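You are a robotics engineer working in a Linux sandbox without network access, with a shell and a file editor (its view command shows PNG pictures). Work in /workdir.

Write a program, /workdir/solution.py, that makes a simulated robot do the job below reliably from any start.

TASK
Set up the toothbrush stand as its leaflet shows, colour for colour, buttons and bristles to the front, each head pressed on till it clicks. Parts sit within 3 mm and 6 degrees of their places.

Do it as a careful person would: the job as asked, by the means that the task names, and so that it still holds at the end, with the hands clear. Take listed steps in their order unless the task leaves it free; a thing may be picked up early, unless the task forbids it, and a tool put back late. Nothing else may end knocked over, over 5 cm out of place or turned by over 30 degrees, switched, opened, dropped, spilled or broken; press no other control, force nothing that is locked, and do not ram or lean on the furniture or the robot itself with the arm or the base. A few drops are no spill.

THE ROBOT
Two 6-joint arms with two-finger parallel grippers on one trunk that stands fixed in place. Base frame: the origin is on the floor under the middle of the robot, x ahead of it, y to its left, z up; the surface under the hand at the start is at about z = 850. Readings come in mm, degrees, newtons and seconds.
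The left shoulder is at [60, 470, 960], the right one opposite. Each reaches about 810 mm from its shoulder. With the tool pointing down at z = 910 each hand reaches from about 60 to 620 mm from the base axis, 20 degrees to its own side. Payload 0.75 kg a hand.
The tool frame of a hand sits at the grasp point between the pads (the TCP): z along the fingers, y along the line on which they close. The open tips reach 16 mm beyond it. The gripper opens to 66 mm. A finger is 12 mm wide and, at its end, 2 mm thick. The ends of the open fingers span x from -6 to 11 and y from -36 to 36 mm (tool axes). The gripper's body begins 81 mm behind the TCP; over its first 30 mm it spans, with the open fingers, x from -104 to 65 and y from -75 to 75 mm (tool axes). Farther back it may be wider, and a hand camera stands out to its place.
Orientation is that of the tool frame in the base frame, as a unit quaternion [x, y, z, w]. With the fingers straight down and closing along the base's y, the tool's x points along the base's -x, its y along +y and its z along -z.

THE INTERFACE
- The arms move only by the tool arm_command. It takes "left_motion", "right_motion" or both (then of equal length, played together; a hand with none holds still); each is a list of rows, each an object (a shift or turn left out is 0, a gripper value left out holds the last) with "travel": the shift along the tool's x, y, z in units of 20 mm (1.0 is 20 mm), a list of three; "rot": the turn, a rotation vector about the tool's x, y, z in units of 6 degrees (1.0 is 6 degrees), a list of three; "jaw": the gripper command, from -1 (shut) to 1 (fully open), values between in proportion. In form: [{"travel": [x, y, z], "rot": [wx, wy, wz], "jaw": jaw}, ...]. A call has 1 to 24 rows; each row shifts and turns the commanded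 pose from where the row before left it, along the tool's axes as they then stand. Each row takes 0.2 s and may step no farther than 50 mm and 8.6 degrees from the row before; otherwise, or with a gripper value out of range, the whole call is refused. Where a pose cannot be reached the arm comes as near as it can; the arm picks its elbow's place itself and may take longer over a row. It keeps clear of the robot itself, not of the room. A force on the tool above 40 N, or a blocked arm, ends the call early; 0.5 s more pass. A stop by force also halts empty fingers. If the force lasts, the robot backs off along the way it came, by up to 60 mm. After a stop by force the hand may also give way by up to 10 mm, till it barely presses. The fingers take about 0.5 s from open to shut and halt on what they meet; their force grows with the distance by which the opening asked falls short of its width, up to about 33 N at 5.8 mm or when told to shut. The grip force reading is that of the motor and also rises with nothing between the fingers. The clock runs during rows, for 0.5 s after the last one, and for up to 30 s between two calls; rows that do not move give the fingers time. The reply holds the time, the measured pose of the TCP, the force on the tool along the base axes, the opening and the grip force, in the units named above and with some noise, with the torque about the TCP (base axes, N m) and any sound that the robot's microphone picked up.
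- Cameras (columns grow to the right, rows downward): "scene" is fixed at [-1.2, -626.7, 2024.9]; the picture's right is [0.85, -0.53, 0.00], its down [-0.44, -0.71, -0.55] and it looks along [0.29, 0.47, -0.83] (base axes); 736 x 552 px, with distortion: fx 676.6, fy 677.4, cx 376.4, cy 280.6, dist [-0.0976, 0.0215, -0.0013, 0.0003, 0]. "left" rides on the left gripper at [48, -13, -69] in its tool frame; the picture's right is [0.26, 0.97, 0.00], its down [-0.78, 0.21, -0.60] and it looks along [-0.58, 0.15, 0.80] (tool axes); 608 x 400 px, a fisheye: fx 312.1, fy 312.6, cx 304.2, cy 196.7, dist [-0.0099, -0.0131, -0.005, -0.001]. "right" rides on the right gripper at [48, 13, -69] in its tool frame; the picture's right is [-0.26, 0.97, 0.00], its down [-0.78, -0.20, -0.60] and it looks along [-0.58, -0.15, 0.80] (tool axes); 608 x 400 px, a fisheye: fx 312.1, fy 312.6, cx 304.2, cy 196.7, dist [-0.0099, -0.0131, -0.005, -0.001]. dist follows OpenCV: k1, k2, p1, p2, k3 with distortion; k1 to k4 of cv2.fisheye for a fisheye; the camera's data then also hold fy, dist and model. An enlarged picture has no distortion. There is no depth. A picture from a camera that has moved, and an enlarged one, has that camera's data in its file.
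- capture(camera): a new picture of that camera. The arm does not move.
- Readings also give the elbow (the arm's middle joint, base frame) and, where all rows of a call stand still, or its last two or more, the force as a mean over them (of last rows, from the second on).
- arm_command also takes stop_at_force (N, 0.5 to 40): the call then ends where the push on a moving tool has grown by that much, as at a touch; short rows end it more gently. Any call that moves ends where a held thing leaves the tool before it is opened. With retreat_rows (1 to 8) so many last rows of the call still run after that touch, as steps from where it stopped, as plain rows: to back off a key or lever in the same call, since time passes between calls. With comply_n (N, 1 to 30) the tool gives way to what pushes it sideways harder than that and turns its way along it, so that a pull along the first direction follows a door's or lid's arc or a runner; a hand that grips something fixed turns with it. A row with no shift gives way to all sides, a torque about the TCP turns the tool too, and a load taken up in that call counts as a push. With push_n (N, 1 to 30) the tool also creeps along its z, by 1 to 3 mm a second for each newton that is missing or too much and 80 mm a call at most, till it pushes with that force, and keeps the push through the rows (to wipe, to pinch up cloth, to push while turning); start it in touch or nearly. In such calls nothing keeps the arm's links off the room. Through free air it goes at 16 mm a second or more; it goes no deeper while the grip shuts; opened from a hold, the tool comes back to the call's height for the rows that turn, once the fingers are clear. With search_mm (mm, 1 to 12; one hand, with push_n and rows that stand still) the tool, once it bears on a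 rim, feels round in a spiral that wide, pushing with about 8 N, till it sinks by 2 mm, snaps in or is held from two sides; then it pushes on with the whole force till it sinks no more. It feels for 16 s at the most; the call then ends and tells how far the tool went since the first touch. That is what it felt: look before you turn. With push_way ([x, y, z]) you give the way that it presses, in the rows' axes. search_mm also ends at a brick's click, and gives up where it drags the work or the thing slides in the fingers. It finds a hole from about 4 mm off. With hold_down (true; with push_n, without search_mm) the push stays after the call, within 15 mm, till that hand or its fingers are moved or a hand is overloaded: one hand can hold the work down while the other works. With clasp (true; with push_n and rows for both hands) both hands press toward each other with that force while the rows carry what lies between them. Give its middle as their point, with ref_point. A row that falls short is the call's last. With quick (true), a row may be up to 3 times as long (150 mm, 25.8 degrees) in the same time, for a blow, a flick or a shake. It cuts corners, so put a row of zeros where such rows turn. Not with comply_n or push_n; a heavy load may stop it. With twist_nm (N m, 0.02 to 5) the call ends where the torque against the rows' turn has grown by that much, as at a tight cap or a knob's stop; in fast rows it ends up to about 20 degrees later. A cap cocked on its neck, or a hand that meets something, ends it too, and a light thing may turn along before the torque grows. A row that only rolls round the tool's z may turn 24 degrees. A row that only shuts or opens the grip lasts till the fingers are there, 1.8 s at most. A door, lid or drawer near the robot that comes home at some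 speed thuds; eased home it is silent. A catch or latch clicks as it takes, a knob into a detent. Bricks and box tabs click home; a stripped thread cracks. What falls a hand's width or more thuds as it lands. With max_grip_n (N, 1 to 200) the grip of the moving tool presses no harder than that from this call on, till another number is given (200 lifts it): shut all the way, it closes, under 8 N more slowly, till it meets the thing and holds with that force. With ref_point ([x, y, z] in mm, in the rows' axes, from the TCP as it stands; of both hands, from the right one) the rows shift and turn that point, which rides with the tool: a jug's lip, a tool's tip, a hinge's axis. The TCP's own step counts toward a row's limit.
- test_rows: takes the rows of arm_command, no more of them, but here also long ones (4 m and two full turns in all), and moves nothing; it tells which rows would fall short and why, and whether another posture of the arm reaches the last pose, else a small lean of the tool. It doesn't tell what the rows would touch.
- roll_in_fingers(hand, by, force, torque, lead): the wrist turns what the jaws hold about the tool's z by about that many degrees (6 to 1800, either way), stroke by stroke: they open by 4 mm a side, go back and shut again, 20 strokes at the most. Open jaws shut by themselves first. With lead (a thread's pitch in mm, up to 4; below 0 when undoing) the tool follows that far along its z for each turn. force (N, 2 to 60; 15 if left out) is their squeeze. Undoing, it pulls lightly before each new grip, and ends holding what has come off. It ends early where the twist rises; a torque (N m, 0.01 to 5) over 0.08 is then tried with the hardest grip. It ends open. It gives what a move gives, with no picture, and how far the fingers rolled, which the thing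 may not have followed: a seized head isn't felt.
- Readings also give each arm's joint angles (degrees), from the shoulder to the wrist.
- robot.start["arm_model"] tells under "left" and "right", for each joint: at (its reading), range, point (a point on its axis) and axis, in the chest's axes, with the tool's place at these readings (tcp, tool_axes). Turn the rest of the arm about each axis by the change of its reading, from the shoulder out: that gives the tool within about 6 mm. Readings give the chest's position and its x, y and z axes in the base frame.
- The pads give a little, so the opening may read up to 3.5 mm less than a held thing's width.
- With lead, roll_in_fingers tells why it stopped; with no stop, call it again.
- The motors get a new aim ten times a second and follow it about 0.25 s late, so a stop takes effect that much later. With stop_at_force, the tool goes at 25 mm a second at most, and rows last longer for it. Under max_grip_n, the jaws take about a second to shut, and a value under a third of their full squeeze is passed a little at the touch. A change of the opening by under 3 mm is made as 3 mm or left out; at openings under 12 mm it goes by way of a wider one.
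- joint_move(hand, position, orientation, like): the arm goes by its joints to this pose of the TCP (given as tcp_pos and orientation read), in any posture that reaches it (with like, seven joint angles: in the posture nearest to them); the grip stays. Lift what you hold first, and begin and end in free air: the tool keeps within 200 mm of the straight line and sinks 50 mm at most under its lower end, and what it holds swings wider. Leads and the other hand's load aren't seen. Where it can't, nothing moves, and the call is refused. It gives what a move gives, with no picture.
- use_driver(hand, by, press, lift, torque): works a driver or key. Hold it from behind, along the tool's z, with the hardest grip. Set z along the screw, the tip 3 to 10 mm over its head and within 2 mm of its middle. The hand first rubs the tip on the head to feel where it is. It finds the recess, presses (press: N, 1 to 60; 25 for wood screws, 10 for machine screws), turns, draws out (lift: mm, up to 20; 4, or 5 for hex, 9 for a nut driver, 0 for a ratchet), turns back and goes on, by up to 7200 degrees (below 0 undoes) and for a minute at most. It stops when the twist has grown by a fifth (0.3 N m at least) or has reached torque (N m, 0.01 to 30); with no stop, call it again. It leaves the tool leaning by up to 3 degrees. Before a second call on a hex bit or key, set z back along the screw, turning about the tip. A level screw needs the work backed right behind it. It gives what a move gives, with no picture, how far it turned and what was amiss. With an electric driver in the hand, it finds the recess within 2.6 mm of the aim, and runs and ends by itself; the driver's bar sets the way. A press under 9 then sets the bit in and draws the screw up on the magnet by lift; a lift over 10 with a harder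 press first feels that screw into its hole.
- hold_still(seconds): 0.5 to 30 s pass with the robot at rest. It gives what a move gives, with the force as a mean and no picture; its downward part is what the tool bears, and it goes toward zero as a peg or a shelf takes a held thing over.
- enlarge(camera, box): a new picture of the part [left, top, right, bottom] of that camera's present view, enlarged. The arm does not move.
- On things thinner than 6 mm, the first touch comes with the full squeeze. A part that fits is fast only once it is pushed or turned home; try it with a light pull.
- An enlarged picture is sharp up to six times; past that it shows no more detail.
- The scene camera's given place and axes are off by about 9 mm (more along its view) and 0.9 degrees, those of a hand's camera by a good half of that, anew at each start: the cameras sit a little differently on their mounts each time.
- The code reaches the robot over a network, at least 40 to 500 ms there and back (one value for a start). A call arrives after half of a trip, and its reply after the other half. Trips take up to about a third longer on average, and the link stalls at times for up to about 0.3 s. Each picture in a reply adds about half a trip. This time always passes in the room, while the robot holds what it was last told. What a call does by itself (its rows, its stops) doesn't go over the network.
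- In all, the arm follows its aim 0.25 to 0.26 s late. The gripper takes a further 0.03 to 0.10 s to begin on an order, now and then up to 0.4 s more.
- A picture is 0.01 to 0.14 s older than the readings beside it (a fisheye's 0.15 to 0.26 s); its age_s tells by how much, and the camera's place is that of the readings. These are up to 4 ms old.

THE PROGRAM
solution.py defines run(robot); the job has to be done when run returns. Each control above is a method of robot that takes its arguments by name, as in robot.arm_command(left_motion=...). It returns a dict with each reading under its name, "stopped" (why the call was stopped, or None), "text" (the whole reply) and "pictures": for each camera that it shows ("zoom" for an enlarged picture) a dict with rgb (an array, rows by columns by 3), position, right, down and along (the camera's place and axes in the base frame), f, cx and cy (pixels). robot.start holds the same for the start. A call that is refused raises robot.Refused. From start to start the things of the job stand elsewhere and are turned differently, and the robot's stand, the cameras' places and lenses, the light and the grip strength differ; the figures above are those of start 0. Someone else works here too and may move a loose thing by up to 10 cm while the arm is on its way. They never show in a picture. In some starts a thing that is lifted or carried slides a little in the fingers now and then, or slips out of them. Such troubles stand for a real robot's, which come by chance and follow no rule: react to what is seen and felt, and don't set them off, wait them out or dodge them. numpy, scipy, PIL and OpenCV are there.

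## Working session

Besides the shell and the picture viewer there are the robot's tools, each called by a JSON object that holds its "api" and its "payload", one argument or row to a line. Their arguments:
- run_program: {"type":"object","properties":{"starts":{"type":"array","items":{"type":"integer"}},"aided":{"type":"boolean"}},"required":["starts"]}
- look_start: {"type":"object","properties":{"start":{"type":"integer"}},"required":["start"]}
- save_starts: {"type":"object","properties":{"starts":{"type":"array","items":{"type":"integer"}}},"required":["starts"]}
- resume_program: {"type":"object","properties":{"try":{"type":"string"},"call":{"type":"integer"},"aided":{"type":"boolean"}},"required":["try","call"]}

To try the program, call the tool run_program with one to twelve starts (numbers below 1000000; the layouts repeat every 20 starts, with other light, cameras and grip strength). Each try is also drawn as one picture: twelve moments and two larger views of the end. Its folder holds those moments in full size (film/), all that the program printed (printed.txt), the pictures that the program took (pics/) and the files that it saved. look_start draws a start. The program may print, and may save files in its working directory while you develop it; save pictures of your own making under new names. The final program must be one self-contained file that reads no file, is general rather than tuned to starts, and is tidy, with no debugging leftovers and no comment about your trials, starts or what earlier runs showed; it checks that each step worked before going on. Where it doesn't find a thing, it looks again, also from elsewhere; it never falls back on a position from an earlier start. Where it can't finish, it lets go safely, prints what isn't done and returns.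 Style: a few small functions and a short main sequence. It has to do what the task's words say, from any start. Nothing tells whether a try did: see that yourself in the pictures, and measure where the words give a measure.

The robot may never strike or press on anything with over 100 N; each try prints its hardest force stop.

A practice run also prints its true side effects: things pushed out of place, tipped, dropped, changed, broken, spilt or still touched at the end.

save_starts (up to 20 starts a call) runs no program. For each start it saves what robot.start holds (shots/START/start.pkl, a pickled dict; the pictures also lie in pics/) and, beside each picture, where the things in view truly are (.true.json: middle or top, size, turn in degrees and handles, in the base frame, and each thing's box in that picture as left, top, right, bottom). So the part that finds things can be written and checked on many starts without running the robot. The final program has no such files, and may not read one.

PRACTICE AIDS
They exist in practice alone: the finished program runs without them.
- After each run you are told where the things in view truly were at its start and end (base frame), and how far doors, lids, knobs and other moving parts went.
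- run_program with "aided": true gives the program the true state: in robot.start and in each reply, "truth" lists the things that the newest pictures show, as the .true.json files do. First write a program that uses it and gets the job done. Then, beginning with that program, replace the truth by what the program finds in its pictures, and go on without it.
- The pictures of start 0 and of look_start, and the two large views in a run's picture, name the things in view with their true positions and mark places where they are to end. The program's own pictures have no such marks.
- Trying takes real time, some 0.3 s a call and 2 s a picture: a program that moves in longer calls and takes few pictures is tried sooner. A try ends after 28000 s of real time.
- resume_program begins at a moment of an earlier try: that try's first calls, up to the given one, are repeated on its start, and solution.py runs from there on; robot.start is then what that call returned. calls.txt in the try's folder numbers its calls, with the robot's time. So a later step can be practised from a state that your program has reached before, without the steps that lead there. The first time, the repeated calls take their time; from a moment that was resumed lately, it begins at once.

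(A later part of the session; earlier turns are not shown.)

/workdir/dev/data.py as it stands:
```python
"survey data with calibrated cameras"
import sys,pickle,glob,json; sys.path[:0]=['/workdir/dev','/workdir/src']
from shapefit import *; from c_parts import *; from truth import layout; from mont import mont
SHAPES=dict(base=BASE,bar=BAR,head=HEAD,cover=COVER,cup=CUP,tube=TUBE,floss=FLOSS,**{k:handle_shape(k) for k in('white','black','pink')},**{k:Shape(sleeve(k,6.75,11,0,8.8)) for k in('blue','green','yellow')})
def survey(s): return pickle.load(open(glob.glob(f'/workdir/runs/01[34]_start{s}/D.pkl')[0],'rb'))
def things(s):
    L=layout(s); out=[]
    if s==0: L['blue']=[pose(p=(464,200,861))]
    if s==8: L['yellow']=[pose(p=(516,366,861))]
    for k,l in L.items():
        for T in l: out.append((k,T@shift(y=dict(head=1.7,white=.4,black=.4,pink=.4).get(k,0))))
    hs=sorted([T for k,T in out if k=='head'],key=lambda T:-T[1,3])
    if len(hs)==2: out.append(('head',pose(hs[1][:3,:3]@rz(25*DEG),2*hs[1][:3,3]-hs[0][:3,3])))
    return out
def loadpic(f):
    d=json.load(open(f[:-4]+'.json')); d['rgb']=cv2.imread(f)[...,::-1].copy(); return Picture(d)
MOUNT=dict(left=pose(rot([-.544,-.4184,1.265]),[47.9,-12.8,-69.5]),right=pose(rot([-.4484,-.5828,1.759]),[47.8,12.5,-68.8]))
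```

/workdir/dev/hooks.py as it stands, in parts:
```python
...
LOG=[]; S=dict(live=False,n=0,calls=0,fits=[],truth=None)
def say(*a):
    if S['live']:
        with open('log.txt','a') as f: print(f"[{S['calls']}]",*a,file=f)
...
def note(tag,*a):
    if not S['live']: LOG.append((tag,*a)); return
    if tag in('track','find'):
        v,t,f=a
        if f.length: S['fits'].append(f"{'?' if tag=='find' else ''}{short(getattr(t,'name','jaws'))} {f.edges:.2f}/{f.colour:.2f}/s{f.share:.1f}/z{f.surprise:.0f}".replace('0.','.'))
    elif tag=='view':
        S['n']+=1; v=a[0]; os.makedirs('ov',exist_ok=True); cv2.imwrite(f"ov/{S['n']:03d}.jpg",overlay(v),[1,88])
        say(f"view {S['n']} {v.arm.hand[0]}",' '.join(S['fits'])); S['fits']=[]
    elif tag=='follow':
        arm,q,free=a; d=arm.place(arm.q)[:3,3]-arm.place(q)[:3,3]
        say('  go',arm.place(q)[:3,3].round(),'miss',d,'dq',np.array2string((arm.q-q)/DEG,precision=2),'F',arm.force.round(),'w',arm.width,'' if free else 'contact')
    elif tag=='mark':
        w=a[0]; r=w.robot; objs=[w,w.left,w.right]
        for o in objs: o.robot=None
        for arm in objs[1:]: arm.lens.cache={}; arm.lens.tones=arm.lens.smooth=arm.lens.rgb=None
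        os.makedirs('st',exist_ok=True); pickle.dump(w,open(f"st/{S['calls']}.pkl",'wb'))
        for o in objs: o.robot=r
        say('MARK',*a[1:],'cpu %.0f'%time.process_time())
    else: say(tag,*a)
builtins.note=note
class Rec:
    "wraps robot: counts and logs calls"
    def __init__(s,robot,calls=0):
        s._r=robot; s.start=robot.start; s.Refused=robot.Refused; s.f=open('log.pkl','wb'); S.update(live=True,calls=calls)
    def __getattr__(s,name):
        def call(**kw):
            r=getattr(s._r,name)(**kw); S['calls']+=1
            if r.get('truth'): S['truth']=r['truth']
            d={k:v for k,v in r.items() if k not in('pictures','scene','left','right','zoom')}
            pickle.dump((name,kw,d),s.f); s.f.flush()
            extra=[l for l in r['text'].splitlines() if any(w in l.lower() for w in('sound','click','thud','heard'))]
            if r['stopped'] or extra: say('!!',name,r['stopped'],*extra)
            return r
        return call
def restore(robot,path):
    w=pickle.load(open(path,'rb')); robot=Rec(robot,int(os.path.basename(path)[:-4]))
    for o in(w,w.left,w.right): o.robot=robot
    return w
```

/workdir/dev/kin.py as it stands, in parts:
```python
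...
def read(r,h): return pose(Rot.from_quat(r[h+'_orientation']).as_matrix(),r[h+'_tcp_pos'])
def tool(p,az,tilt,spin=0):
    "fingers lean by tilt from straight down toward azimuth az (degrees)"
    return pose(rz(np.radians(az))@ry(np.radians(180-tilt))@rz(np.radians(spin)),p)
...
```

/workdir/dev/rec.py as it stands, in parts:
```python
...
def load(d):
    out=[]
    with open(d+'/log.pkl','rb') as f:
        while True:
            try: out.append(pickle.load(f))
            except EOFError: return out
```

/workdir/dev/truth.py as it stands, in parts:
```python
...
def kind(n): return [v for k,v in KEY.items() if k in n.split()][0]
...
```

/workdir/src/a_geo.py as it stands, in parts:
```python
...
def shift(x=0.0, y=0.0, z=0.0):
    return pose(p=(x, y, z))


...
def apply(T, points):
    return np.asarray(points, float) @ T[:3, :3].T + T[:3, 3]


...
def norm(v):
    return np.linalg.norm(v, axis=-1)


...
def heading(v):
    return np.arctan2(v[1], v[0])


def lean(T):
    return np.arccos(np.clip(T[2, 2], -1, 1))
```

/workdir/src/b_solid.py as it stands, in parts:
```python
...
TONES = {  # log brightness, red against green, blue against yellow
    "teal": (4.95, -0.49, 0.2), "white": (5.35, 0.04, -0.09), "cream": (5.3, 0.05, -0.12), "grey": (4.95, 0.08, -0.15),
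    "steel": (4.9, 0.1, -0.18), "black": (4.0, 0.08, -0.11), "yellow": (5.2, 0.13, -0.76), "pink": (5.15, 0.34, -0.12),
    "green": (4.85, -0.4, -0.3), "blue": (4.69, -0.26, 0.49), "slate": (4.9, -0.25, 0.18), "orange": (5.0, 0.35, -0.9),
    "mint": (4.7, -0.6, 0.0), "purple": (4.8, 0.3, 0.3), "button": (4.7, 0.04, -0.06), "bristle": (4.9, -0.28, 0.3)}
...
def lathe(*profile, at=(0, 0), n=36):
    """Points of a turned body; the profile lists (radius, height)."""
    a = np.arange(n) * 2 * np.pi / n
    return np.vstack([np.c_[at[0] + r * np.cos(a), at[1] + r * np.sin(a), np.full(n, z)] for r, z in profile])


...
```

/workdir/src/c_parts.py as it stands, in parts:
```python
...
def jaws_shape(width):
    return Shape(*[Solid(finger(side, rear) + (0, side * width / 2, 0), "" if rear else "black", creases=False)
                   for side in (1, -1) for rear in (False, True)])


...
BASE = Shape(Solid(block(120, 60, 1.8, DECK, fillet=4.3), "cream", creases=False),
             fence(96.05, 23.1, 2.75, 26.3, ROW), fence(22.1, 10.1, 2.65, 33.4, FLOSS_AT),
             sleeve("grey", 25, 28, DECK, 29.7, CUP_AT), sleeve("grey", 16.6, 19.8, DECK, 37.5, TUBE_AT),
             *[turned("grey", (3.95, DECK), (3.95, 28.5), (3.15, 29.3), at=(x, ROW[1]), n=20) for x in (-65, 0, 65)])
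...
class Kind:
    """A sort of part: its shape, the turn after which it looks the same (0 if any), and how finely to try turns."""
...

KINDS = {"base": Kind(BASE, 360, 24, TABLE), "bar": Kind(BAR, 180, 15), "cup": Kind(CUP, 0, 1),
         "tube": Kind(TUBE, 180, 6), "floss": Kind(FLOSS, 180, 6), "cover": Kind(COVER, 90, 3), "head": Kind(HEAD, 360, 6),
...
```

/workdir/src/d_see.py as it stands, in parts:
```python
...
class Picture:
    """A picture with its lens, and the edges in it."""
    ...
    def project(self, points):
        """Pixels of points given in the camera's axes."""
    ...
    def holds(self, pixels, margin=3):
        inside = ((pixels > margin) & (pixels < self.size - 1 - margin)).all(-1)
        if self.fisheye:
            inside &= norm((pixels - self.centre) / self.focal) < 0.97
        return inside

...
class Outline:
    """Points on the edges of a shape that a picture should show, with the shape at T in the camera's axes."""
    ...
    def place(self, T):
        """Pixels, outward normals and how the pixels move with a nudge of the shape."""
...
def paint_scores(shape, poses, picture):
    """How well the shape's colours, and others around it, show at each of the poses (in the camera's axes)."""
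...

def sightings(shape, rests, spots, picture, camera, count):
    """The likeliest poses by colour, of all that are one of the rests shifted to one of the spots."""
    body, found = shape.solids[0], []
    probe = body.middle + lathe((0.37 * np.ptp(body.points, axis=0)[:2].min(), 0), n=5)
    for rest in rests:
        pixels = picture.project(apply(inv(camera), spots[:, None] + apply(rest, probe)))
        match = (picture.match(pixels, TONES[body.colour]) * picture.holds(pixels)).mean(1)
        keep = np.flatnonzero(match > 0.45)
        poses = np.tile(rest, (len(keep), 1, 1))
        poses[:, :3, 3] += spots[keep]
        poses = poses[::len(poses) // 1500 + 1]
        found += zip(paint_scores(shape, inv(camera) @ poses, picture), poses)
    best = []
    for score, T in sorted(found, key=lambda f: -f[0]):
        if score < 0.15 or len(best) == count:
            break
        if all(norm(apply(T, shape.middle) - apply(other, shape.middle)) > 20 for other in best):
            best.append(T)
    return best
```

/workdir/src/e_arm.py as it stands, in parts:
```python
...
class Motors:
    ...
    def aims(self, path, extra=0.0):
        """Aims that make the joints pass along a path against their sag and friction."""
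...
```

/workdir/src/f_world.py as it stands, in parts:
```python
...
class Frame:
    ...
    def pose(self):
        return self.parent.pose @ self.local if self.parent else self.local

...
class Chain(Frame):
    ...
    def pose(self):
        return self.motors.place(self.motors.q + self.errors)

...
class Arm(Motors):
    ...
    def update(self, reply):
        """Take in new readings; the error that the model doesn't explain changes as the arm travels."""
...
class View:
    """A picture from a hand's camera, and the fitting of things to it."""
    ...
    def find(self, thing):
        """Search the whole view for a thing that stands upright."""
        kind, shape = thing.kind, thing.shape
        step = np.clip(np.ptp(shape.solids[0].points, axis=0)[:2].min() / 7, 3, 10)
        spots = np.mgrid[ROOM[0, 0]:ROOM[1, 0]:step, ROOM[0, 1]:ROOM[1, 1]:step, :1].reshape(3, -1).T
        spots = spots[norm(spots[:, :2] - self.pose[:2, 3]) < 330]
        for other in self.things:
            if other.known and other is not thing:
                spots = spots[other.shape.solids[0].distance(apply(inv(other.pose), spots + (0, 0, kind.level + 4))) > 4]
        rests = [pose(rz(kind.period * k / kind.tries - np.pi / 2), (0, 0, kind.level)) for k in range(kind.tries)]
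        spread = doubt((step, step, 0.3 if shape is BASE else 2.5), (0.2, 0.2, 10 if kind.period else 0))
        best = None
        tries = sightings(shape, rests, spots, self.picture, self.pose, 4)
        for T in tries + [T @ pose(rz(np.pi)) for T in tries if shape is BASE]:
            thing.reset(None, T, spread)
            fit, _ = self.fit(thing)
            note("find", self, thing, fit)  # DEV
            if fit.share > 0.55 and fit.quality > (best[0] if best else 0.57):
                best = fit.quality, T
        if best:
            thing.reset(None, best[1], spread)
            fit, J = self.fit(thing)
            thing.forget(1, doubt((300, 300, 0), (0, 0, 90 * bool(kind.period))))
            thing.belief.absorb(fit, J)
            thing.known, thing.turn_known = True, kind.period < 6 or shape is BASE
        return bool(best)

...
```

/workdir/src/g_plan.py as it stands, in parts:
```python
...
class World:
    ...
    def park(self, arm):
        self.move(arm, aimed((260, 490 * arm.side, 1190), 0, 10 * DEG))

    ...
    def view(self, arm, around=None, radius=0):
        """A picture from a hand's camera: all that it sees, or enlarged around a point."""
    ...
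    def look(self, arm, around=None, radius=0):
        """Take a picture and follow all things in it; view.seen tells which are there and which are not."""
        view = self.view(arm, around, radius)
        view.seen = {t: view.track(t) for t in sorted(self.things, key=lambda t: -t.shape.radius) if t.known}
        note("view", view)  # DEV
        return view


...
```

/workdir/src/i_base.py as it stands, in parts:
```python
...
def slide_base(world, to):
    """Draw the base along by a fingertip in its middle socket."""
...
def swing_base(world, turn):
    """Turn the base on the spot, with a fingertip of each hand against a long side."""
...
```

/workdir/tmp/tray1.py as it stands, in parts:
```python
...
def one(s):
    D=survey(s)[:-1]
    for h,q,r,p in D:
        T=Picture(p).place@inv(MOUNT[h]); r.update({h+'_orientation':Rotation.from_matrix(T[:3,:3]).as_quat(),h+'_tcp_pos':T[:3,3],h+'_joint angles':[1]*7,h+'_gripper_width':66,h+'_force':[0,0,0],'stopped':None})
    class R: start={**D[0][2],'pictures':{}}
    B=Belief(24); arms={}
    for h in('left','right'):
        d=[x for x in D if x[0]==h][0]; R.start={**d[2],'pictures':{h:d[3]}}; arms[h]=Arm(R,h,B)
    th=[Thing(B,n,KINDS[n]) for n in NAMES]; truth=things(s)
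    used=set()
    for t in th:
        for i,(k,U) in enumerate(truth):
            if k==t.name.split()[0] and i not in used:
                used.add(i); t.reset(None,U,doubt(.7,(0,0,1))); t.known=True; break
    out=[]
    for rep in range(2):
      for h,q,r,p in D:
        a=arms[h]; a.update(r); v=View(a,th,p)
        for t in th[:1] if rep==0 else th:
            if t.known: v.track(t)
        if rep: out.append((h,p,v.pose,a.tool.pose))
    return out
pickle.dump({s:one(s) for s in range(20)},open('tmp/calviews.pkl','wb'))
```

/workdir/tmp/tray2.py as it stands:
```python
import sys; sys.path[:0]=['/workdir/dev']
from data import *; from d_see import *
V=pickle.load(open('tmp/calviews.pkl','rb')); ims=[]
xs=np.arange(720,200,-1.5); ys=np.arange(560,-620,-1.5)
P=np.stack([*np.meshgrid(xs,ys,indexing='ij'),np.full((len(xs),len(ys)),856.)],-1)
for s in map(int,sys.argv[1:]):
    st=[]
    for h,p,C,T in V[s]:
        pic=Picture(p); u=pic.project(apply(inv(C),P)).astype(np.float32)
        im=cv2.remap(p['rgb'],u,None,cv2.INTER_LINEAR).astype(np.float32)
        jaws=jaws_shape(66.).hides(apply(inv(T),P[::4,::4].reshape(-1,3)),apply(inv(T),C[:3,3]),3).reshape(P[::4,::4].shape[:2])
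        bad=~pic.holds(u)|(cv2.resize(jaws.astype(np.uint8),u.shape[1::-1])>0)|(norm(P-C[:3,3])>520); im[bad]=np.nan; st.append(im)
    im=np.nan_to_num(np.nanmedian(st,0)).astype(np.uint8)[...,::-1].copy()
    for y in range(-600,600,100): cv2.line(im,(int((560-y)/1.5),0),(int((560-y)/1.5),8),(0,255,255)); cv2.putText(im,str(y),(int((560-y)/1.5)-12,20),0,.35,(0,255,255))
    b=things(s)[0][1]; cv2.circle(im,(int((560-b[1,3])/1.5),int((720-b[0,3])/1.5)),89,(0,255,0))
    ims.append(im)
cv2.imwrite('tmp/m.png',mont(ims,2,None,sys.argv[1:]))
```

View /workdir/tmp/m.png

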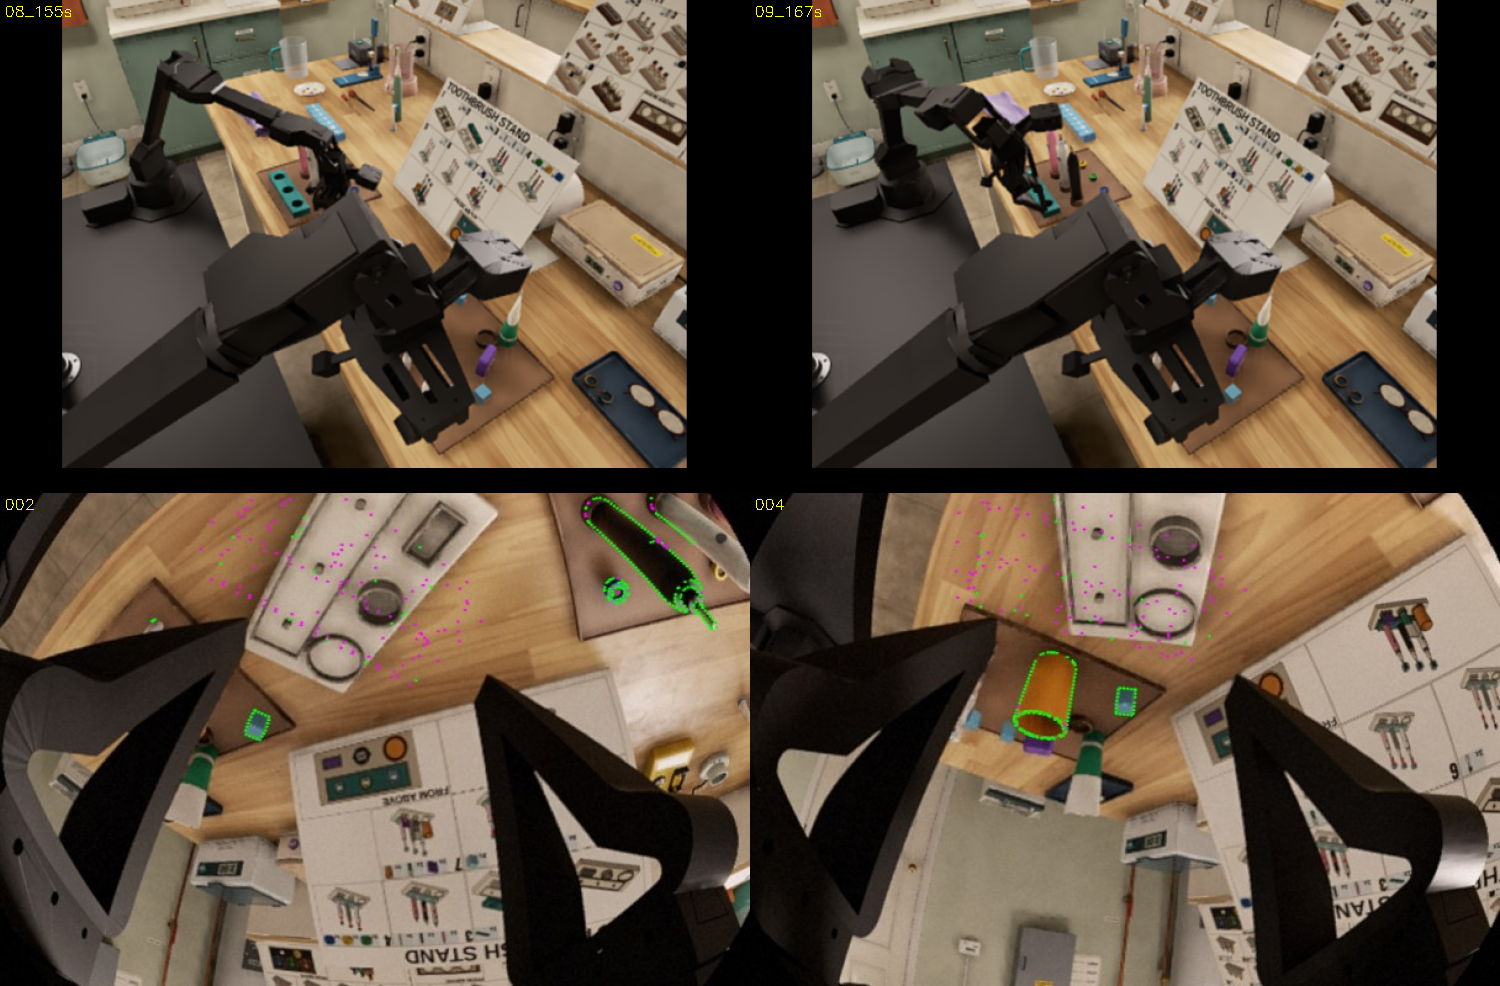

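```bash
cd /workdir; export OMP_NUM_THREADS=1 OPENBLAS_NUM_THREADS=1; sed -i 's/a=arms\[h\]; a.update(r); v=View(a,th,p)$/a=arms[h]; a.update(r); v=View(a,th,p); hooks.LOG.clear()/' tmp/tray1.py; time python tmp/tray1.py && python tmp/tray2.py 4 2 10 12 15 16 2>/dev/null
```

```text
real	0m35.251s
user	0m34.077s
sys	0m0.972s
```

View /workdir/tmp/m.png

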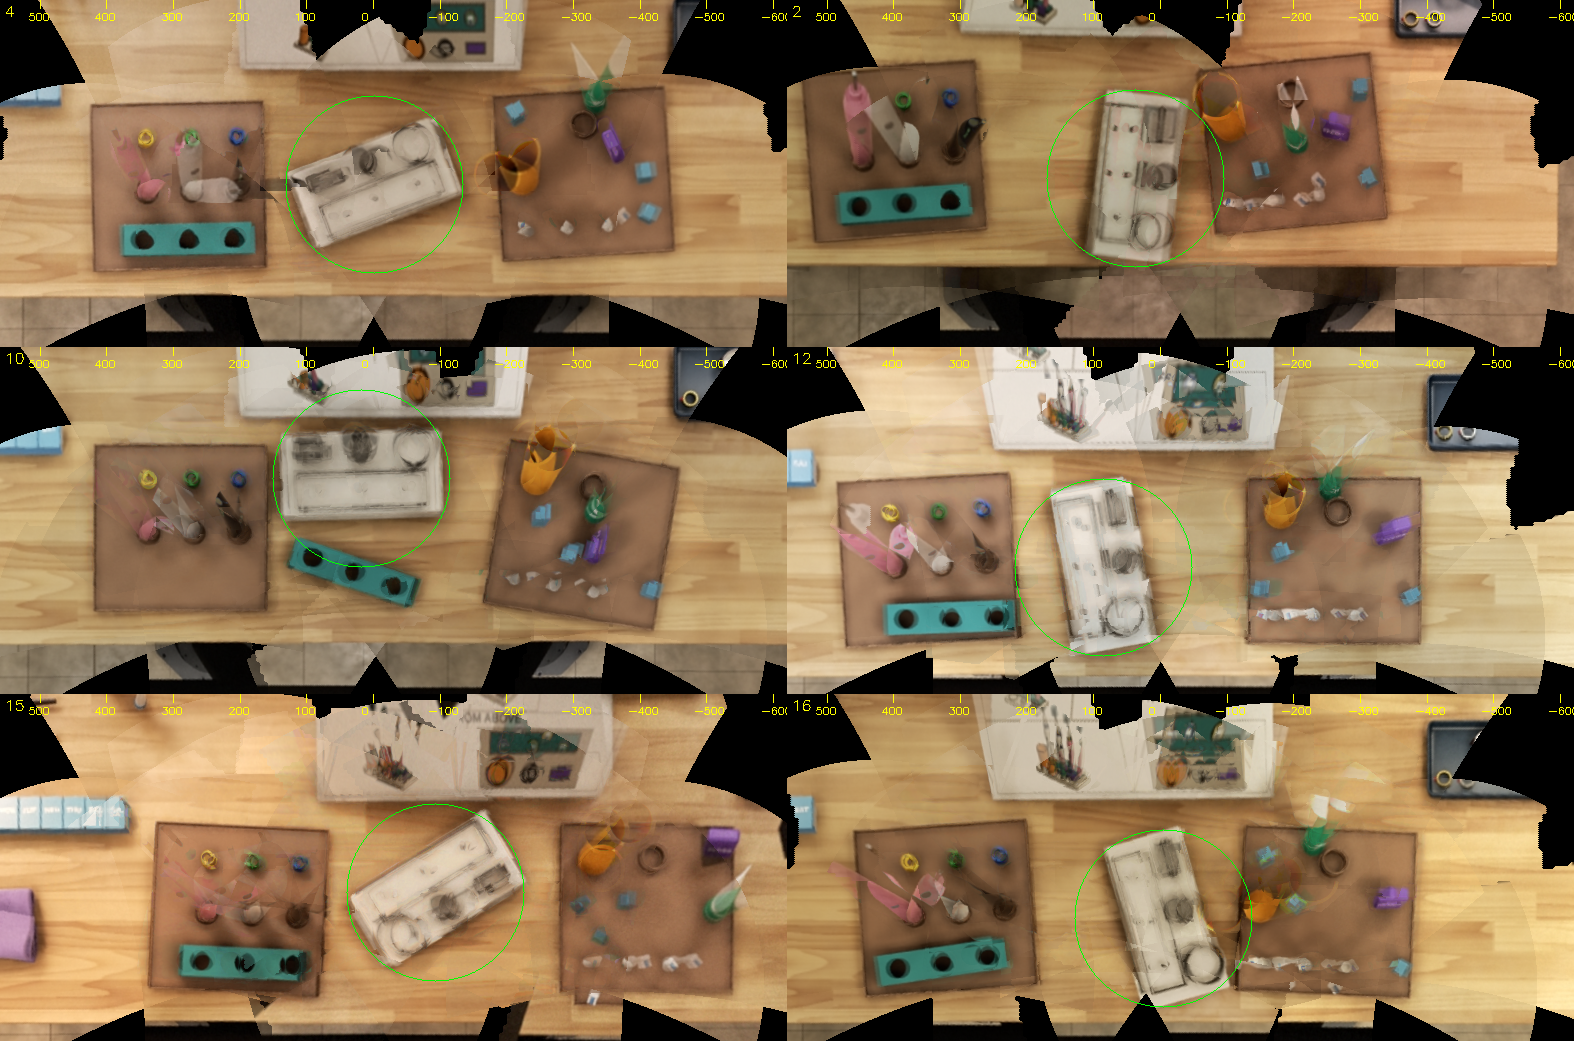

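```bash
cd /workdir; cat > solution.py <<'E'
import os; os.environ['OMP_NUM_THREADS']=os.environ['OPENBLAS_NUM_THREADS']='1'
import sys; sys.path[:0]=['/workdir/dev','/workdir/src']
import hooks, i_base
from i_base import *
def together(world, aims):
    n=len(aims[world.left])
    for k in range(0,n,2):
        rows={arm.hand+'_motion':arm.rows(a[k:k+2]) for arm,a in aims.items()}
        m=max(map(len,rows.values())); rows={h:(r+[{}]*m)[:m] for h,r in rows.items()}
        reply=world.robot.arm_command(**rows)
        for arm,a in aims.items():
            arm.update(reply); q=a[min(k+1,n-1)]
            note(k,arm.hand[0],arm.tool.pose[:3,3],'lag',arm.place(arm.q)[:3,3]-arm.place(q+arm.sag(q))[:3,3],'dq',(arm.q-q-arm.sag(q))/DEG,'F',arm.force,'tilt %.0f'%(180-lean(arm.tool.pose)/DEG),'el %.0f'%(arm.q[2]/DEG))
        if reply['stopped']: raise SystemExit
def run(robot):
    w=hooks.restore(robot,'/workdir/runs/017_start4/st/32.pkl')
    w.park(w.left)
    slide_base(w,w.site+(20,10,0)); note('mark',w,'slid')
    i_base.together=together
    try: swing_base(w,100*DEG)
    except SystemExit: pass
E
```

```text
(no output)
```

{"api": "resume_program", "payload": {
  "try": "017_start4",
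  "call": 32
}}

```text
start 4: the program ran to its end; ended at 185 s after 42 calls; force stops 0; side effects: none; picture: runs/020_start4/film.png
truly, at the start (base frame, mm): toothbrush stand base middle [444.0, -1.0, 869.0], turned 111.0 degrees; brush holder bar middle [360.0, 281.0, 864.0], turned -89.0 degrees; white toothbrush handle middle [434.0, 273.0, 937.0], turned -64.0 degrees; blue ring middle [512.0, 206.0, 865.0], turned -89.0 degrees; bristle cover middle [397.0, -409.0, 867.0], turned -27.0 degrees; black toothbrush handle middle [436.0, 205.0, 937.0], turned -119.0 degrees; yellow ring middle [509.0, 342.0, 865.0], turned -89.0 degrees; bristle cover middle [545.0, -213.0, 867.0], turned -149.0 degrees; pink toothbrush handle middle [433.0, 341.0, 937.0], turned -79.0 degrees; green ring middle [510.0, 274.0, 865.0], turned -89.0 degrees; bristle cover middle [457.0, -405.0, 867.0], turned -172.0 degrees; rinse cup middle [453.0, -223.0, 895.0], turned -54.0 degrees; mint toothpaste tube middle [568.0, -333.0, 917.0], turned -144.0 degrees; purple floss box middle [496.0, -360.0, 879.0], turned 26.0 degrees; sonic brush head middle [373.0, -231.0, 893.0], turned -107.0 degrees; sonic brush head middle [376.0, -292.0, 893.0], turned -72.0 degrees
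truly, at the end (base frame, mm): toothbrush stand base middle [444.0, -16.0, 869.0], turned -158.0 degrees; brush holder bar middle [360.0, 281.0, 864.0], turned -89.0 degrees; white toothbrush handle middle [434.0, 273.0, 937.0], turned -64.0 degrees; blue ring middle [512.0, 206.0, 865.0], turned -89.0 degrees; bristle cover middle [397.0, -409.0, 867.0], turned -27.0 degrees; black toothbrush handle middle [436.0, 205.0, 937.0], turned -119.0 degrees; yellow ring middle [509.0, 342.0, 865.0], turned -89.0 degrees; bristle cover middle [545.0, -213.0, 867.0], turned -149.0 degrees; pink toothbrush handle middle [433.0, 341.0, 937.0], turned -79.0 degrees; green ring middle [510.0, 274.0, 865.0], turned -89.0 degrees; bristle cover middle [457.0, -405.0, 867.0], turned -172.0 degrees; rinse cup middle [453.0, -223.0, 895.0], turned -54.0 degrees; mint toothpaste tube middle [568.0, -333.0, 917.0], turned -144.0 degrees; purple floss box middle [496.0, -360.0, 879.0], turned 26.0 degrees; sonic brush head middle [373.0, -231.0, 893.0], turned -107.0 degrees; sonic brush head middle [376.0, -292.0, 893.0], turned -72.0 degrees
```

```bash
cd /workdir; grep -E "contact|base \[|!!| lag |MARK" runs/020_start4/log.txt | cut -c1-170 | head -50
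```

```text
[37]   go [474.   4. 888.] miss [ 2.5 -2.1  0.9] dq [-0.31 -0.26  0.36  0.05 -0.31 -0.02] F [-3. -4.  1.] w 0.0 contact
[43] MARK slid cpu 1
[49]   go [ 369. -140.  872.] miss [ 1.2 -1.7 -2.7] dq [-0.28  0.53 -0.34  0.05  0.47 -0.05] F [-0. -0.  1.] w 0.0 contact
[50]   go [477.  98. 872.] miss [0.3 1.5 0.1] dq [ 0.2  -0.22  0.39 -0.18 -0.2   0.04] F [ 1. -0.  2.] w 0.0 contact
[51] 0 r [ 385.9 -131.7  873.6] lag [-4.9  1.   0.6] dq [ 0.5 -0.2  0.3  0.2  0.5 -0.1] F [-3.6 -4.4  0.7] tilt 5 el 91
[51] 0 l [469.6  99.2 868.2] lag [11.9  9.7 -3.1] dq [ 1.3  0.4 -0.   0.9 -0.7 -0.1] F [ 8.  -0.7  2.3] tilt 5 el 63
[52] 2 r [ 394.1 -131.   876.9] lag [-13.    5.1   4.8] dq [ 1.4 -0.8  0.3  0.3  1.5 -0. ] F [-11.   -7.2   7.2] tilt 5 el 89
[52] 2 l [458.7 101.1 872.6] lag [21.1 17.  -1.7] dq [ 2.5  0.4 -0.4  0.9 -0.6 -0. ] F [ 9.4 -2.1  2.8] tilt 5 el 66
[53] 4 r [ 407.1 -130.7  878.2] lag [-16.1   6.8   5.8] dq [ 1.8 -1.2  0.7  0.2  1.3  0. ] F [-12.   -7.2  11. ] tilt 6 el 86
[53] 4 l [444.3 104.2 877.6] lag [24.4 17.2  2.8] dq [ 2.9  0.1 -0.7  0.9 -0.5 -0.2] F [10.8  0.3  4.9] tilt 6 el 72
[54] 6 r [ 422.2 -129.9  879.1] lag [-17.    6.1   6.7] dq [ 1.8 -1.4  1.1  0.1  1.4  0.1] F [-15.9 -10.6  13.4] tilt 6 el 82
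[54] 6 l [430.4 106.4 880.5] lag [28.1 19.   5.1] dq [ 3.3 -0.1 -0.8  1.2 -0.4 -0.1] F [9.1 1.6 5.7] tilt 6 el 76
[55] 8 r [ 441.  -128.4  880.1] lag [-13.8   3.2   7.8] dq [ 1.2 -1.5  1.   0.2  1.5  0.2] F [-12.9  -8.7   9.2] tilt 6 el 78
[55] 8 l [415.7 106.  882.4] lag [30.4 20.7  6.3] dq [ 3.7 -0.3 -0.7  1.3 -0.3 -0.1] F [9.2 3.  6.5] tilt 7 el 80
[56] 10 r [ 460.3 -124.8  879.9] lag [-9.3 -0.5  7.8] dq [ 0.7 -1.4  0.9 -0.3  1.4 -0. ] F [-16.  -12.8  14.2] tilt 6 el 72
[56] 10 l [400.4 103.3 884.1] lag [31.3 22.6  7.3] dq [ 3.9 -0.6 -0.4  1.5 -0.1 -0.2] F [7.9 4.7 7.8] tilt 7 el 83
[57] 12 r [ 477.4 -120.4  881.1] lag [-5.9 -5.9  9.3] dq [ 0.1 -1.6  1.  -0.5  1.7  0. ] F [-13.8 -13.8  13.5] tilt 5 el 65
[57] 12 l [389.7  99.  885. ] lag [35.6 25.3  7.5] dq [ 4.5 -0.6 -0.4  1.6  0.2 -0. ] F [8.4 7.1 7.1] tilt 7 el 84
[58] 14 r [ 496.  -112.6  881.7] lag [  0.8 -10.8  10.4] dq [-0.6 -1.6  0.9 -0.9  1.3  0.1] F [ -9.8 -12.9   8.8] tilt 6 el 57
[58] 14 l [373.7  89.  884.8] lag [33.1 24.4  7.5] dq [ 4.1 -0.8 -0.1  1.9  0.4 -0.4] F [ 4.7 10.2 12.1] tilt 7 el 85
[59] 16 r [ 512.1 -103.1  883.3] lag [ 10.  -19.6  12.6] dq [-1.7 -1.4  0.1 -1.4  1.8  0. ] F [ -8.5 -13.3   7. ] tilt 5 el 47
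[59] 16 l [362.9  79.9 884.2] lag [32.7 28.3 12.2] dq [ 4.4 -1.9  0.8  1.8  0.8 -0.4] F [ 1.  15.4  7.8] tilt 7 el 85
[60] 18 r [527.6 -92.2 883. ] lag [ 17.2 -25.5  12.7] dq [-2.5 -1.3  0.1 -1.3  1.4 -0.1] F [ -5.7 -10.2   5.8] tilt 8 el 40
[60] 18 l [353.9  68.1 884. ] lag [33.2 29.6 11.6] dq [ 4.5 -1.9  0.8  1.6  1.4  0.1] F [-1.3 19.6 14.8] tilt 6 el 83
[61] 20 r [539.3 -79.6 882.5] lag [ 23.2 -29.6   3.6] dq [-3.2 -0.4 -0.  -1.1  0.7 -0.1] F [ 3.5 -5.7  1.6] tilt 13 el 41
[61] 20 l [343.6  51.4 883.9] lag [29.8 27.2 11.2] dq [ 3.9 -1.9  1.   1.6  1.5 -0.3] F [-4.1 23.9 18.9] tilt 6 el 80
[62] 22 r [545.3 -62.9 882.3] lag [ 24.3 -31.7  12.9] dq [-3.3 -1.8  0.9 -1.1  0.6  0. ] F [ -8.  -13.7   7.8] tilt 17 el 39
[62] 22 l [333.3  31.2 883. ] lag [23.6 22.2 10.3] dq [ 3.2 -1.8  1.1  0.9  1.2 -0.2] F [-3.5 19.  13.7] tilt 6 el 77
[63] 24 r [552.2 -46.3 881.8] lag [ 29.3 -33.5  13. ] dq [-3.5 -1.6  0.7 -1.5  0.3  0.2] F [ -5.1 -14.1   9.8] tilt 21 el 38
[63] 24 l [324.1   9.7 882.6] lag [15.8 16.7 10. ] dq [ 2.  -1.8  1.1  0.9  1.1 -0.2] F [-4.5 17.8 11.5] tilt 6 el 72
[64] 26 r [551.3 -42.3 882.2] lag [ 26.6 -26.7   8.8] dq [-3.  -0.9  0.2 -1.1 -0.3  0.1] F [ 6.9 -3.4  9.1] tilt 21 el 38
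[64] 26 l [320.2   3.8 881.8] lag [9.7 8.8 5.3] dq [ 1.3 -0.9  0.5  0.3  0.6 -0. ] F [-1.9 10.2  4.9] tilt 7 el 72
[65] 28 r [547.9 -51.8 910.3] lag [ -1.7   0.2 -10.8] dq [ 0.1  0.9  0.1 -0.   0.1  0. ] F [ 2.1  1.7 -1.6] tilt 21 el 40
[65] 28 l [302.8  15.7 911. ] lag [  0.6   2.8 -13.3] dq [ 0.2  1.3  0.3  0.1 -0.1 -0.2] F [ 0.3 -0.2 -2.3] tilt 4 el 73
```

```bash
cd /workdir; export OMP_NUM_THREADS=1 OPENBLAS_NUM_THREADS=1; python - <<'E'
p='/workdir/dev/hooks.py'; s=open(p).read()
s=s.replace("""    elif tag=='mark':
        w=a[0]; r=w.robot; objs=[w,w.left,w.right]
        for o in objs: o.robot=None
        for arm in objs[1:]: arm.lens.cache={}; arm.lens.tones=arm.lens.smooth=arm.lens.rgb=None
        os.makedirs('st',exist_ok=True); pickle.dump(w,open(f"st/{S['calls']}.pkl",'wb'))
        for o in objs: o.robot=r
        say('MARK',*a[1:],'cpu %.0f'%time.process_time())
""","""    elif tag in('mark','shot'):
        w=a[0]; r=w.robot; objs=[w,w.left,w.right]
        for o in objs: o.robot=None
        for arm in objs[1:]: arm.lens.cache={}; arm.lens.tones=arm.lens.smooth=arm.lens.rgb=None
        os.makedirs('st',exist_ok=True); Saver(open(f"st/{'v' if tag=='shot' else ''}{S['calls']}.pkl",'wb')).dump(w)
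        for o in objs: o.robot=r
        if tag=='mark': say('MARK',*a[1:],'cpu %.0f'%time.process_time())
""")
s=s.replace("builtins.note=note","""builtins.note=note
def fixed():
    import c_parts as c
    d={('shape',n):k.shape for n,k in c.KINDS.items()}; d.update({('kind',n):k for n,k in c.KINDS.items()}); d['collar',]=c.COLLAR; d['leaflet',]=c.LEAFLET
    return d
class Saver(pickle.Pickler):
    def persistent_id(s,o):
        if type(o).__name__ in('Shape','Kind'): return next((k for k,v in fixed().items() if v is o),('none',))
class Loader(pickle.Unpickler):
    def persistent_load(s,k): return fixed().get(k)
def load(path):
    w=Loader(open(path,'rb')).load()
    import c_parts as c
    for t in w.things: t.kind=c.KINDS[t.name]; t.shape=t.kind.shape
    return w
def shot(run,call):
    "the world before the picture of that call, and its view"
    import glob,json,f_world
    run=glob.glob(f'/workdir/runs/{run}*')[0]; w=load(f'{run}/st/v{call}.pkl'); d=pickle.load(open(f'{run}/st/p{call}.pkl','rb'))
    d['rgb']=cv2.imdecode(d['rgb'],1); return w,f_world.View(getattr(w,d['hand']),w.things,d)""")
s=s.replace("w=pickle.load(open(path,'rb')); robot=Rec(robot,int(os.path.basename(path)[:-4]))","w=load(path); robot=Rec(robot,int(os.path.basename(path)[:-4].lstrip('v')))")
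s=s.replace("""            if r.get('truth')""","""            for p in (r.get('pictures') or {}).values():
                os.makedirs('st',exist_ok=True); pickle.dump({**p,'hand':kw.get('camera'),'rgb':cv2.imencode('.png',p['rgb'])[1]},open(f"st/p{S['calls']}.pkl",'wb'))
            if r.get('truth')""")
open(p,'w').write(s)
p='/workdir/src/g_plan.py'; s=open(p).read()
s=s.replace("""        view = self.view(arm, around, radius)
""","""        view = self.view(arm, around, radius)
        note("shot", self)  # DEV
""")
open(p,'w').write(s)
E
cat > tmp/fb.py <<'E'
import sys; sys.path[:0]=['/workdir/dev']
import hooks,time
from data import *; from i_base import *
def replay(run,st):
    w=hooks.load(st); f=open(run+'/log.pkl','rb'); n=int(st.split('/')[-1][:-4])
    while True:
        try: name,kw,d=pickle.load(f)
        except EOFError: return
        n+=1
        if name=='capture':
            fn=sorted(glob.glob(run+'/pics/*.png')); fn=[x for x in fn if int(x.split('/')[-1][:3])in(n,n-int(st.split('/')[-1][:-4]))][-1]
            p=json.load(open(fn[:-4]+'.json')); p['rgb']=cv2.imread(fn)[...,::-1].copy(); yield n,w,View(getattr(w,kw['camera']),w.things,p)
        elif 'left_tcp_pos' in d:
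            for a in(w.left,w.right): a.update(d)
ims=[]
for n,w,v in replay('runs/019_start4','runs/017_start4/st/32.pkl'):
    if n<58: continue
    hooks.LOG.clear(); t0=time.time(); ok=v.find(w.base)
    print(n,ok,'%.1fs'%(time.time()-t0),[((v.pose@f.T)[:2,3].round().tolist(),round(heading((v.pose@f.T)[:,0])/DEG),round(f.quality,2)) for _,_,t,f in hooks.LOG])
    T=pose(rz(122*DEG),(427,-16,850)); print('true',paint_scores(BASE,np.array([inv(v.pose)@T]),v.picture))
    rests=[pose(rz(k*15*DEG),(0,0,850)) for k in range(24)]; spots=np.mgrid[225:690:10,-300:300:10,:1].reshape(3,-1).T
    c=sightings(BASE,rests,spots,v.picture,v.pose,4); print([(T[:2,3].tolist(),round(heading(T[:,0])/DEG)) for T in c],paint_scores(BASE,inv(v.pose)@np.array(c),v.picture).round(2))
E
ls runs/019_start4/pics; python tmp/fb.py
```

```text
047_left.json
047_left.png
061_right.json
061_right.png
082_left.json
082_left.png
085_left.json
085_left.png
088_left.json
088_left.pngTraceback (most recent call last):
  File "/workdir/tmp/fb.py", line 16, in <module>
    for n,w,v in replay('runs/019_start4','runs/017_start4/st/32.pkl'):
                 ~~~~~~^^^^^^^^^^^^^^^^^^^^^^^^^^^^^^^^^^^^^^^^^^^^^^^
  File "/workdir/tmp/fb.py", line 11, in replay
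    fn=sorted(glob.glob(run+'/pics/*.png')); fn=[x for x in fn if int(x.split('/')[-1][:3])in(n,n-int(st.split('/')[-1][:-4]))][-1]
                                                ~~~~~~~~~~~~~~~~~~~~~~~~~~~~~~~~~~~~~~~~~~~~~~~~~~~~~~~~~~~~~~~~~~~~~~~~~~~~~~~^^^^
IndexError: list index out of range
```

```bash
cd /workdir; export OMP_NUM_THREADS=1 OPENBLAS_NUM_THREADS=1; sed -i "s|fn=sorted(glob.glob(run+'/pics/\*.png')); fn=.*|fn=files.pop(0)|; s|    w=hooks.load(st); |    files=sorted(glob.glob(run+'/pics/*.png'))[1:]; w=hooks.load(st); |" tmp/fb.py; python tmp/fb.py
```

```text
58 True 1.0s [([603.0, 206.0], -10, np.float32(0.12)), ([477.0, 13.0], -61, np.float64(0.2)), ([426.0, -30.0], -16, np.float32(0.16)), ([427.0, -16.0], -57, np.float32(0.29)), ([601.0, 213.0], 179, np.float32(0.11)), ([427.0, -16.0], 122, np.float32(0.85)), ([426.0, -16.0], 123, np.float32(0.85)), ([427.0, -16.0], 123, np.float32(0.88))]
true [0.07]
[([645.0, 240.0], -15), ([625.0, 230.0], -15), ([615.0, 200.0], 0), ([675.0, 270.0], -30)] [0.69 0.66 0.59 0.59]
60 True 0.9s [([427.0, -17.0], -54, np.float32(0.28)), ([428.0, -17.0], -53, np.float32(0.27)), ([417.0, -86.0], 24, np.float32(0.19)), ([444.0, 0.0], -73, np.float32(0.19)), ([427.0, -15.0], 122, np.float32(0.79)), ([427.0, -15.0], 122, np.float32(0.8)), ([423.0, -110.0], -169, np.float64(0.21)), ([427.0, -15.0], 122, np.float32(0.78))]
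true [0.19]
[([685.0, 40.0], -60), ([665.0, 10.0], -90), ([675.0, 60.0], -120), ([645.0, 50.0], -105)] [0.72 0.68 0.61 0.61]
63 False 0.8s [([679.0, 6.0], -91, np.float32(0.28)), ([490.0, -33.0], -139, np.float64(0.11)), ([433.0, -38.0], -6, np.float64(0.13)), ([685.0, 28.0], -83, np.float32(0.2)), ([668.0, 26.0], 80, np.float32(0.18)), ([495.0, -40.0], 30, np.float64(0.13)), ([420.0, -104.0], -173, np.float64(0.14)), ([653.0, 67.0], 92, np.float32(0.17))]
true [-0.23]
[([685.0, 30.0], -75), ([685.0, -10.0], 165), ([485.0, -30.0], -135), ([665.0, 40.0], -90)] [0.54 0.49 0.48 0.48]
```

```bash
cd /workdir; export OMP_NUM_THREADS=1 OPENBLAS_NUM_THREADS=1; python - <<'E'
p='/workdir/src/d_see.py'; s=open(p).read()
i=s.index('def sightings(')
s=s[:i]+'''def colour_sightings(shape, rests, spots, picture, camera):
    """Scores by colour, with the poses: each one of the rests, shifted to one of the spots."""
    body = shape.solids[0]
    probe = body.middle + lathe((0.37 * np.ptp(body.points, axis=0)[:2].min(), 0), n=5)
    for rest in rests:
        pixels = picture.project(apply(inv(camera), spots[:, None] + apply(rest, probe)))
        match = (picture.match(pixels, TONES[body.colour]) * picture.holds(pixels)).mean(1)
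        keep = np.flatnonzero(match > 0.45)
        poses = np.tile(rest, (len(keep), 1, 1))
        poses[:, :3, 3] += spots[keep]
        poses = poses[::len(poses) // 1500 + 1]
        yield from zip(paint_scores(shape, inv(camera) @ poses, picture), poses)


def edge_sightings(shape, rests, spots, picture, camera):
    """The same by edges, for a flat thing; the picture is first redrawn as if it looked straight down."""
    down, f = pose(np.diag([1.0, -1, -1]), camera[:3, 3]), (camera[2, 3] - TABLE) / 2.2
    v, u = np.mgrid[-190:190, -190:190]
    at = picture.project(apply(inv(camera) @ down, np.dstack([u, v, 0 * u + f]))).astype(np.float32)
    plan = Picture({"rgb": cv2.remap(picture.rgb, at, None, cv2.INTER_LINEAR), "f": f, "cx": 190, "cy": 190,
                    **dict(zip(("right", "down", "along", "position"), down[:3].T))})
    spots = spots[picture.holds(picture.project(apply(inv(camera), spots + TABLE * UP)))]
    below = camera[:3, 3] * (1, 1, 0)
    for rest in rests if len(spots) else []:
        outline = Outline(shape, inv(down) @ shift(*below) @ rest, plan)
        scores = outline.scores(np.c_[(spots - below) @ rest[:3, :3], 0 * spots], 1)
        yield scores.max(), shift(*spots[scores.argmax()]) @ rest


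def likeliest(sightings, points, count):
    """The best few poses that put the points in different places."""
    best = []
    for score, T in sorted(sightings, key=lambda s: -s[0]):
        if score < 0.15 or len(best) == count:
            break
        if all(norm(apply(T, points) - apply(other, points)).max() > 20 for other in best):
            best.append(T)
    return best
'''
open(p,'w').write(s)
p='/workdir/src/f_world.py'; s=open(p).read()
s=s.replace('''        tries = sightings(shape, rests, spots, self.picture, self.pose, 4)
        for T in tries + [T @ pose(rz(np.pi)) for T in tries if shape is BASE]:
''','''        sightings, marks = (edge_sightings, shape.points) if shape is BASE else (colour_sightings, [shape.middle])
        for T in likeliest(sightings(shape, rests, spots, self.picture, self.pose), marks, 4):
''').replace("/ 7, 3, 10)","/ 7, 3, 7)")
open(p,'w').write(s)
p='/workdir/src/c_parts.py'; s=open(p).read()
s=s.replace('Kind(BASE, 360, 24, TABLE)','Kind(BASE, 360, 48, TABLE)')
open(p,'w').write(s)
E
cat > tmp/fb2.py <<'E'
import sys; sys.path[:0]=['/workdir/dev']
import hooks,time
from data import *; from f_world import *
V=pickle.load(open('tmp/calviews.pkl','rb'))
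spots0=np.mgrid[225:690:7,-640:560:7,:1].reshape(3,-1).T; rests=[pose(rz(k*7.5*DEG),(0,0,850)) for k in range(48)]
for s in range(int(sys.argv[1]),20,2):
    B=things(s)[0][1]; out=[]
    for h,p,C,T in V[s]:
        pic=Picture(p); o=Outline(BASE,inv(C)@B,pic,[(jaws_shape(66.),inv(C)@T,1)])
        if o.share<.55: continue
        C=C@pose(rot(np.random.randn(3)*2*DEG)); B2=C@inv(V[s][[id(x[1]) for x in V[s]].index(id(p))][2])@B
        t0=time.time(); spots=spots0[norm(spots0[:,:2]-C[:2,3])<330]
        c=likeliest(edge_sightings(BASE,rests,spots,pic,C),BASE.points,8)
        e=[norm(apply(U,BASE.points)-apply(B2,BASE.points)).max() for U in c]
        out.append(next((str(i) for i,x in enumerate(e) if x<30),'X')+'(%.1f)'%o.share)
    print(s,' '.join(out),'%.1fs'%(time.time()-t0))
E
python tmp/fb2.py 0 > tmp/o0.txt & python tmp/fb2.py 1; wait; cat tmp/o0.txt
```

```text
1 X(0.7) X(1.0) X(1.0) X(0.6) 0(0.7) 0(0.9) X(1.0) 0.9s
3 X(0.8) 0(0.9) X(1.0) 0(0.6) 0(1.0) 1(1.0) 0.9s
5 X(0.7) 0(0.8) 0(0.9) 0(1.0) X(0.6) 0(0.8) 0(0.8) X(0.9) 0.8s
7 0(1.0) X(1.0) 0(0.6) 0(1.0) X(1.0) 0.8s
9 X(0.6) 0(0.7) 0(0.9) X(1.0) 0(0.9) 0(0.9) X(1.0) 0.8s
11 X(0.6) 0(0.7) 0(1.0) 0(1.0) 0(1.0) 0(1.0) X(0.8) 0(0.7) 0(0.9) 0(0.8) X(1.0) 0.8s
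13 0(0.8) 0(0.8) 0(0.7) 0(1.0) X(1.0) X(0.6) 0(0.7) 0(0.9) 0(0.7) 0(1.0) 0(1.0) 0.9s
15 X(0.6) X(1.0) 0(0.9) X(0.8) 0(0.8) X(1.0) X(0.9) 0(0.9) 0(0.9) 0(1.0) X(1.0) 1.0s
17 X(0.8) 0(1.0) 0(0.9) 0(0.8) 0(0.9) X(1.0) X(0.8) 0(0.9) 0(1.0) 0(0.7) 0(1.0) X(1.0) 0.7s
19 0(0.7) 0(1.0) 0(0.9) 0(1.0) 0(1.0) 0(0.9) 0(0.8) X(0.8) 0(0.9) X(1.0) 1.0s
0 X(0.7) 0(0.7) 0(0.6) X(0.8) X(0.7) 0(1.0) X(0.9) 0.9s
2 0(0.9) 0(1.0) 0(0.9) X(1.0) 0.8s
4 0(0.8) 0(1.0) X(1.0) 0(0.9) 0(1.0) X(1.0) 0.8s
6 0(0.7) 0(0.9) 0(1.0) X(0.6) 0(0.9) X(1.0) 0.8s
8 0(1.0) 0(1.0) X(1.0) X(0.6) X(0.8) 0(1.0) X(1.0) 0.8s
10 0(0.9) 0(1.0) 0(1.0) X(1.0) 0(0.7) 0(1.0) 0(1.0) X(1.0) 0.9s
12 7(0.6) 0(0.6) 1(0.6) 0(0.6) 0(0.9) X(0.7) 0(0.7) X(0.6) 0(0.9) X(1.0) 0.8s
14 X(0.8) 0(0.9) 0(0.7) 0(1.0) X(1.0) 0(0.7) 0(0.8) X(0.6) 0(1.0) X(1.0) 0.8s
16 0(0.7) 0(0.8) 0(1.0) X(1.0) X(0.7) 0(0.7) X(0.6) 0(0.7) X(0.7) 0.8s
18 X(0.8) 0(0.7) X(0.6) 0(0.8) X(0.9) X(0.6) X(0.6) X(0.9) X(1.0) 0.8s
```

```bash
cd /workdir; export OMP_NUM_THREADS=1 OPENBLAS_NUM_THREADS=1; sed -i 's/if o.share<.55: continue/if o.share<.55 or norm(B[:2,3]-C[:2,3])>300: continue/' tmp/fb2.py; python tmp/fb2.py 0 > tmp/o0.txt & python tmp/fb2.py 1; wait; cat tmp/o0.txt; python tmp/fb.py 2>&1 | grep -E "^[0-9]" | cut -c1-200
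```

```text
1 0(0.7) 0(1.0) 0(0.7) 0(0.9) 0.9s
3 0(0.9) 0(0.6) 0(1.0) 0.9s
5 0(0.8) 0(0.9) 0(0.8) 0.9s
7 0(1.0) 0(1.0) 0.9s
9 0(0.7) 0(0.9) 0(0.9) 0.9s
11 0(0.7) 0(1.0) 0(1.0) 0(1.0) 1(0.7) 0(0.9) 0(0.8) 0.9s
13 0(0.8) 0(0.7) 0(1.0) 0(0.7) 0(0.9) 0(0.7) 0(1.0) 0.9s
15 0(0.9) 0(0.8) 0(0.8) 0(0.9) 0(0.9) 0(1.0) X(1.0) 0.9s
17 0(0.9) 0(0.8) 0(0.9) 0(0.9) 1(1.0) 0(0.7) 0(1.0) 0.9s
19 0(0.7) 0(1.0) 0(0.9) 0(1.0) 0(0.8) 0(0.8) 0(0.9) 0.8s
0 0(0.7) 0(0.6) 0(1.0) 0.9s
2 0(0.9) 0(0.9) 0.9s
4 0(1.0) 0(0.9) 0(1.0) 0.8s
6 0(0.7) 0(0.9) 0(0.9) 0.9s
8 0(1.0) 0(1.0) 0.8s
10 0(0.9) 0(1.0) 0(1.0) 0(0.7) 0(1.0) 0(1.0) 0.9s
12 0(0.6) 0(0.6) 0(0.6) 0(0.9) 1(0.7) X(0.6) 0(0.9) 0.8s
14 0(0.9) 0(0.7) 0(1.0) 0(0.7) 0(0.8) X(0.6) 0(1.0) 0.9s
16 0(0.7) 0(0.8) 0(1.0) 0(0.7) X(0.6) 0(0.7) 0.8s
18 0(0.7) X(0.6) 0(0.8) X(0.6) X(0.6) X(0.9) 0.8s
58 True 1.3s [([427.0, -16.0], 123, np.float32(0.88)), ([427.0, -16.0], 123, np.float32(0.87)), ([420.0, -20.0], -58, np.float32(0.38)), ([420.0, -19.0], -57, np.float32(0.37))]
```

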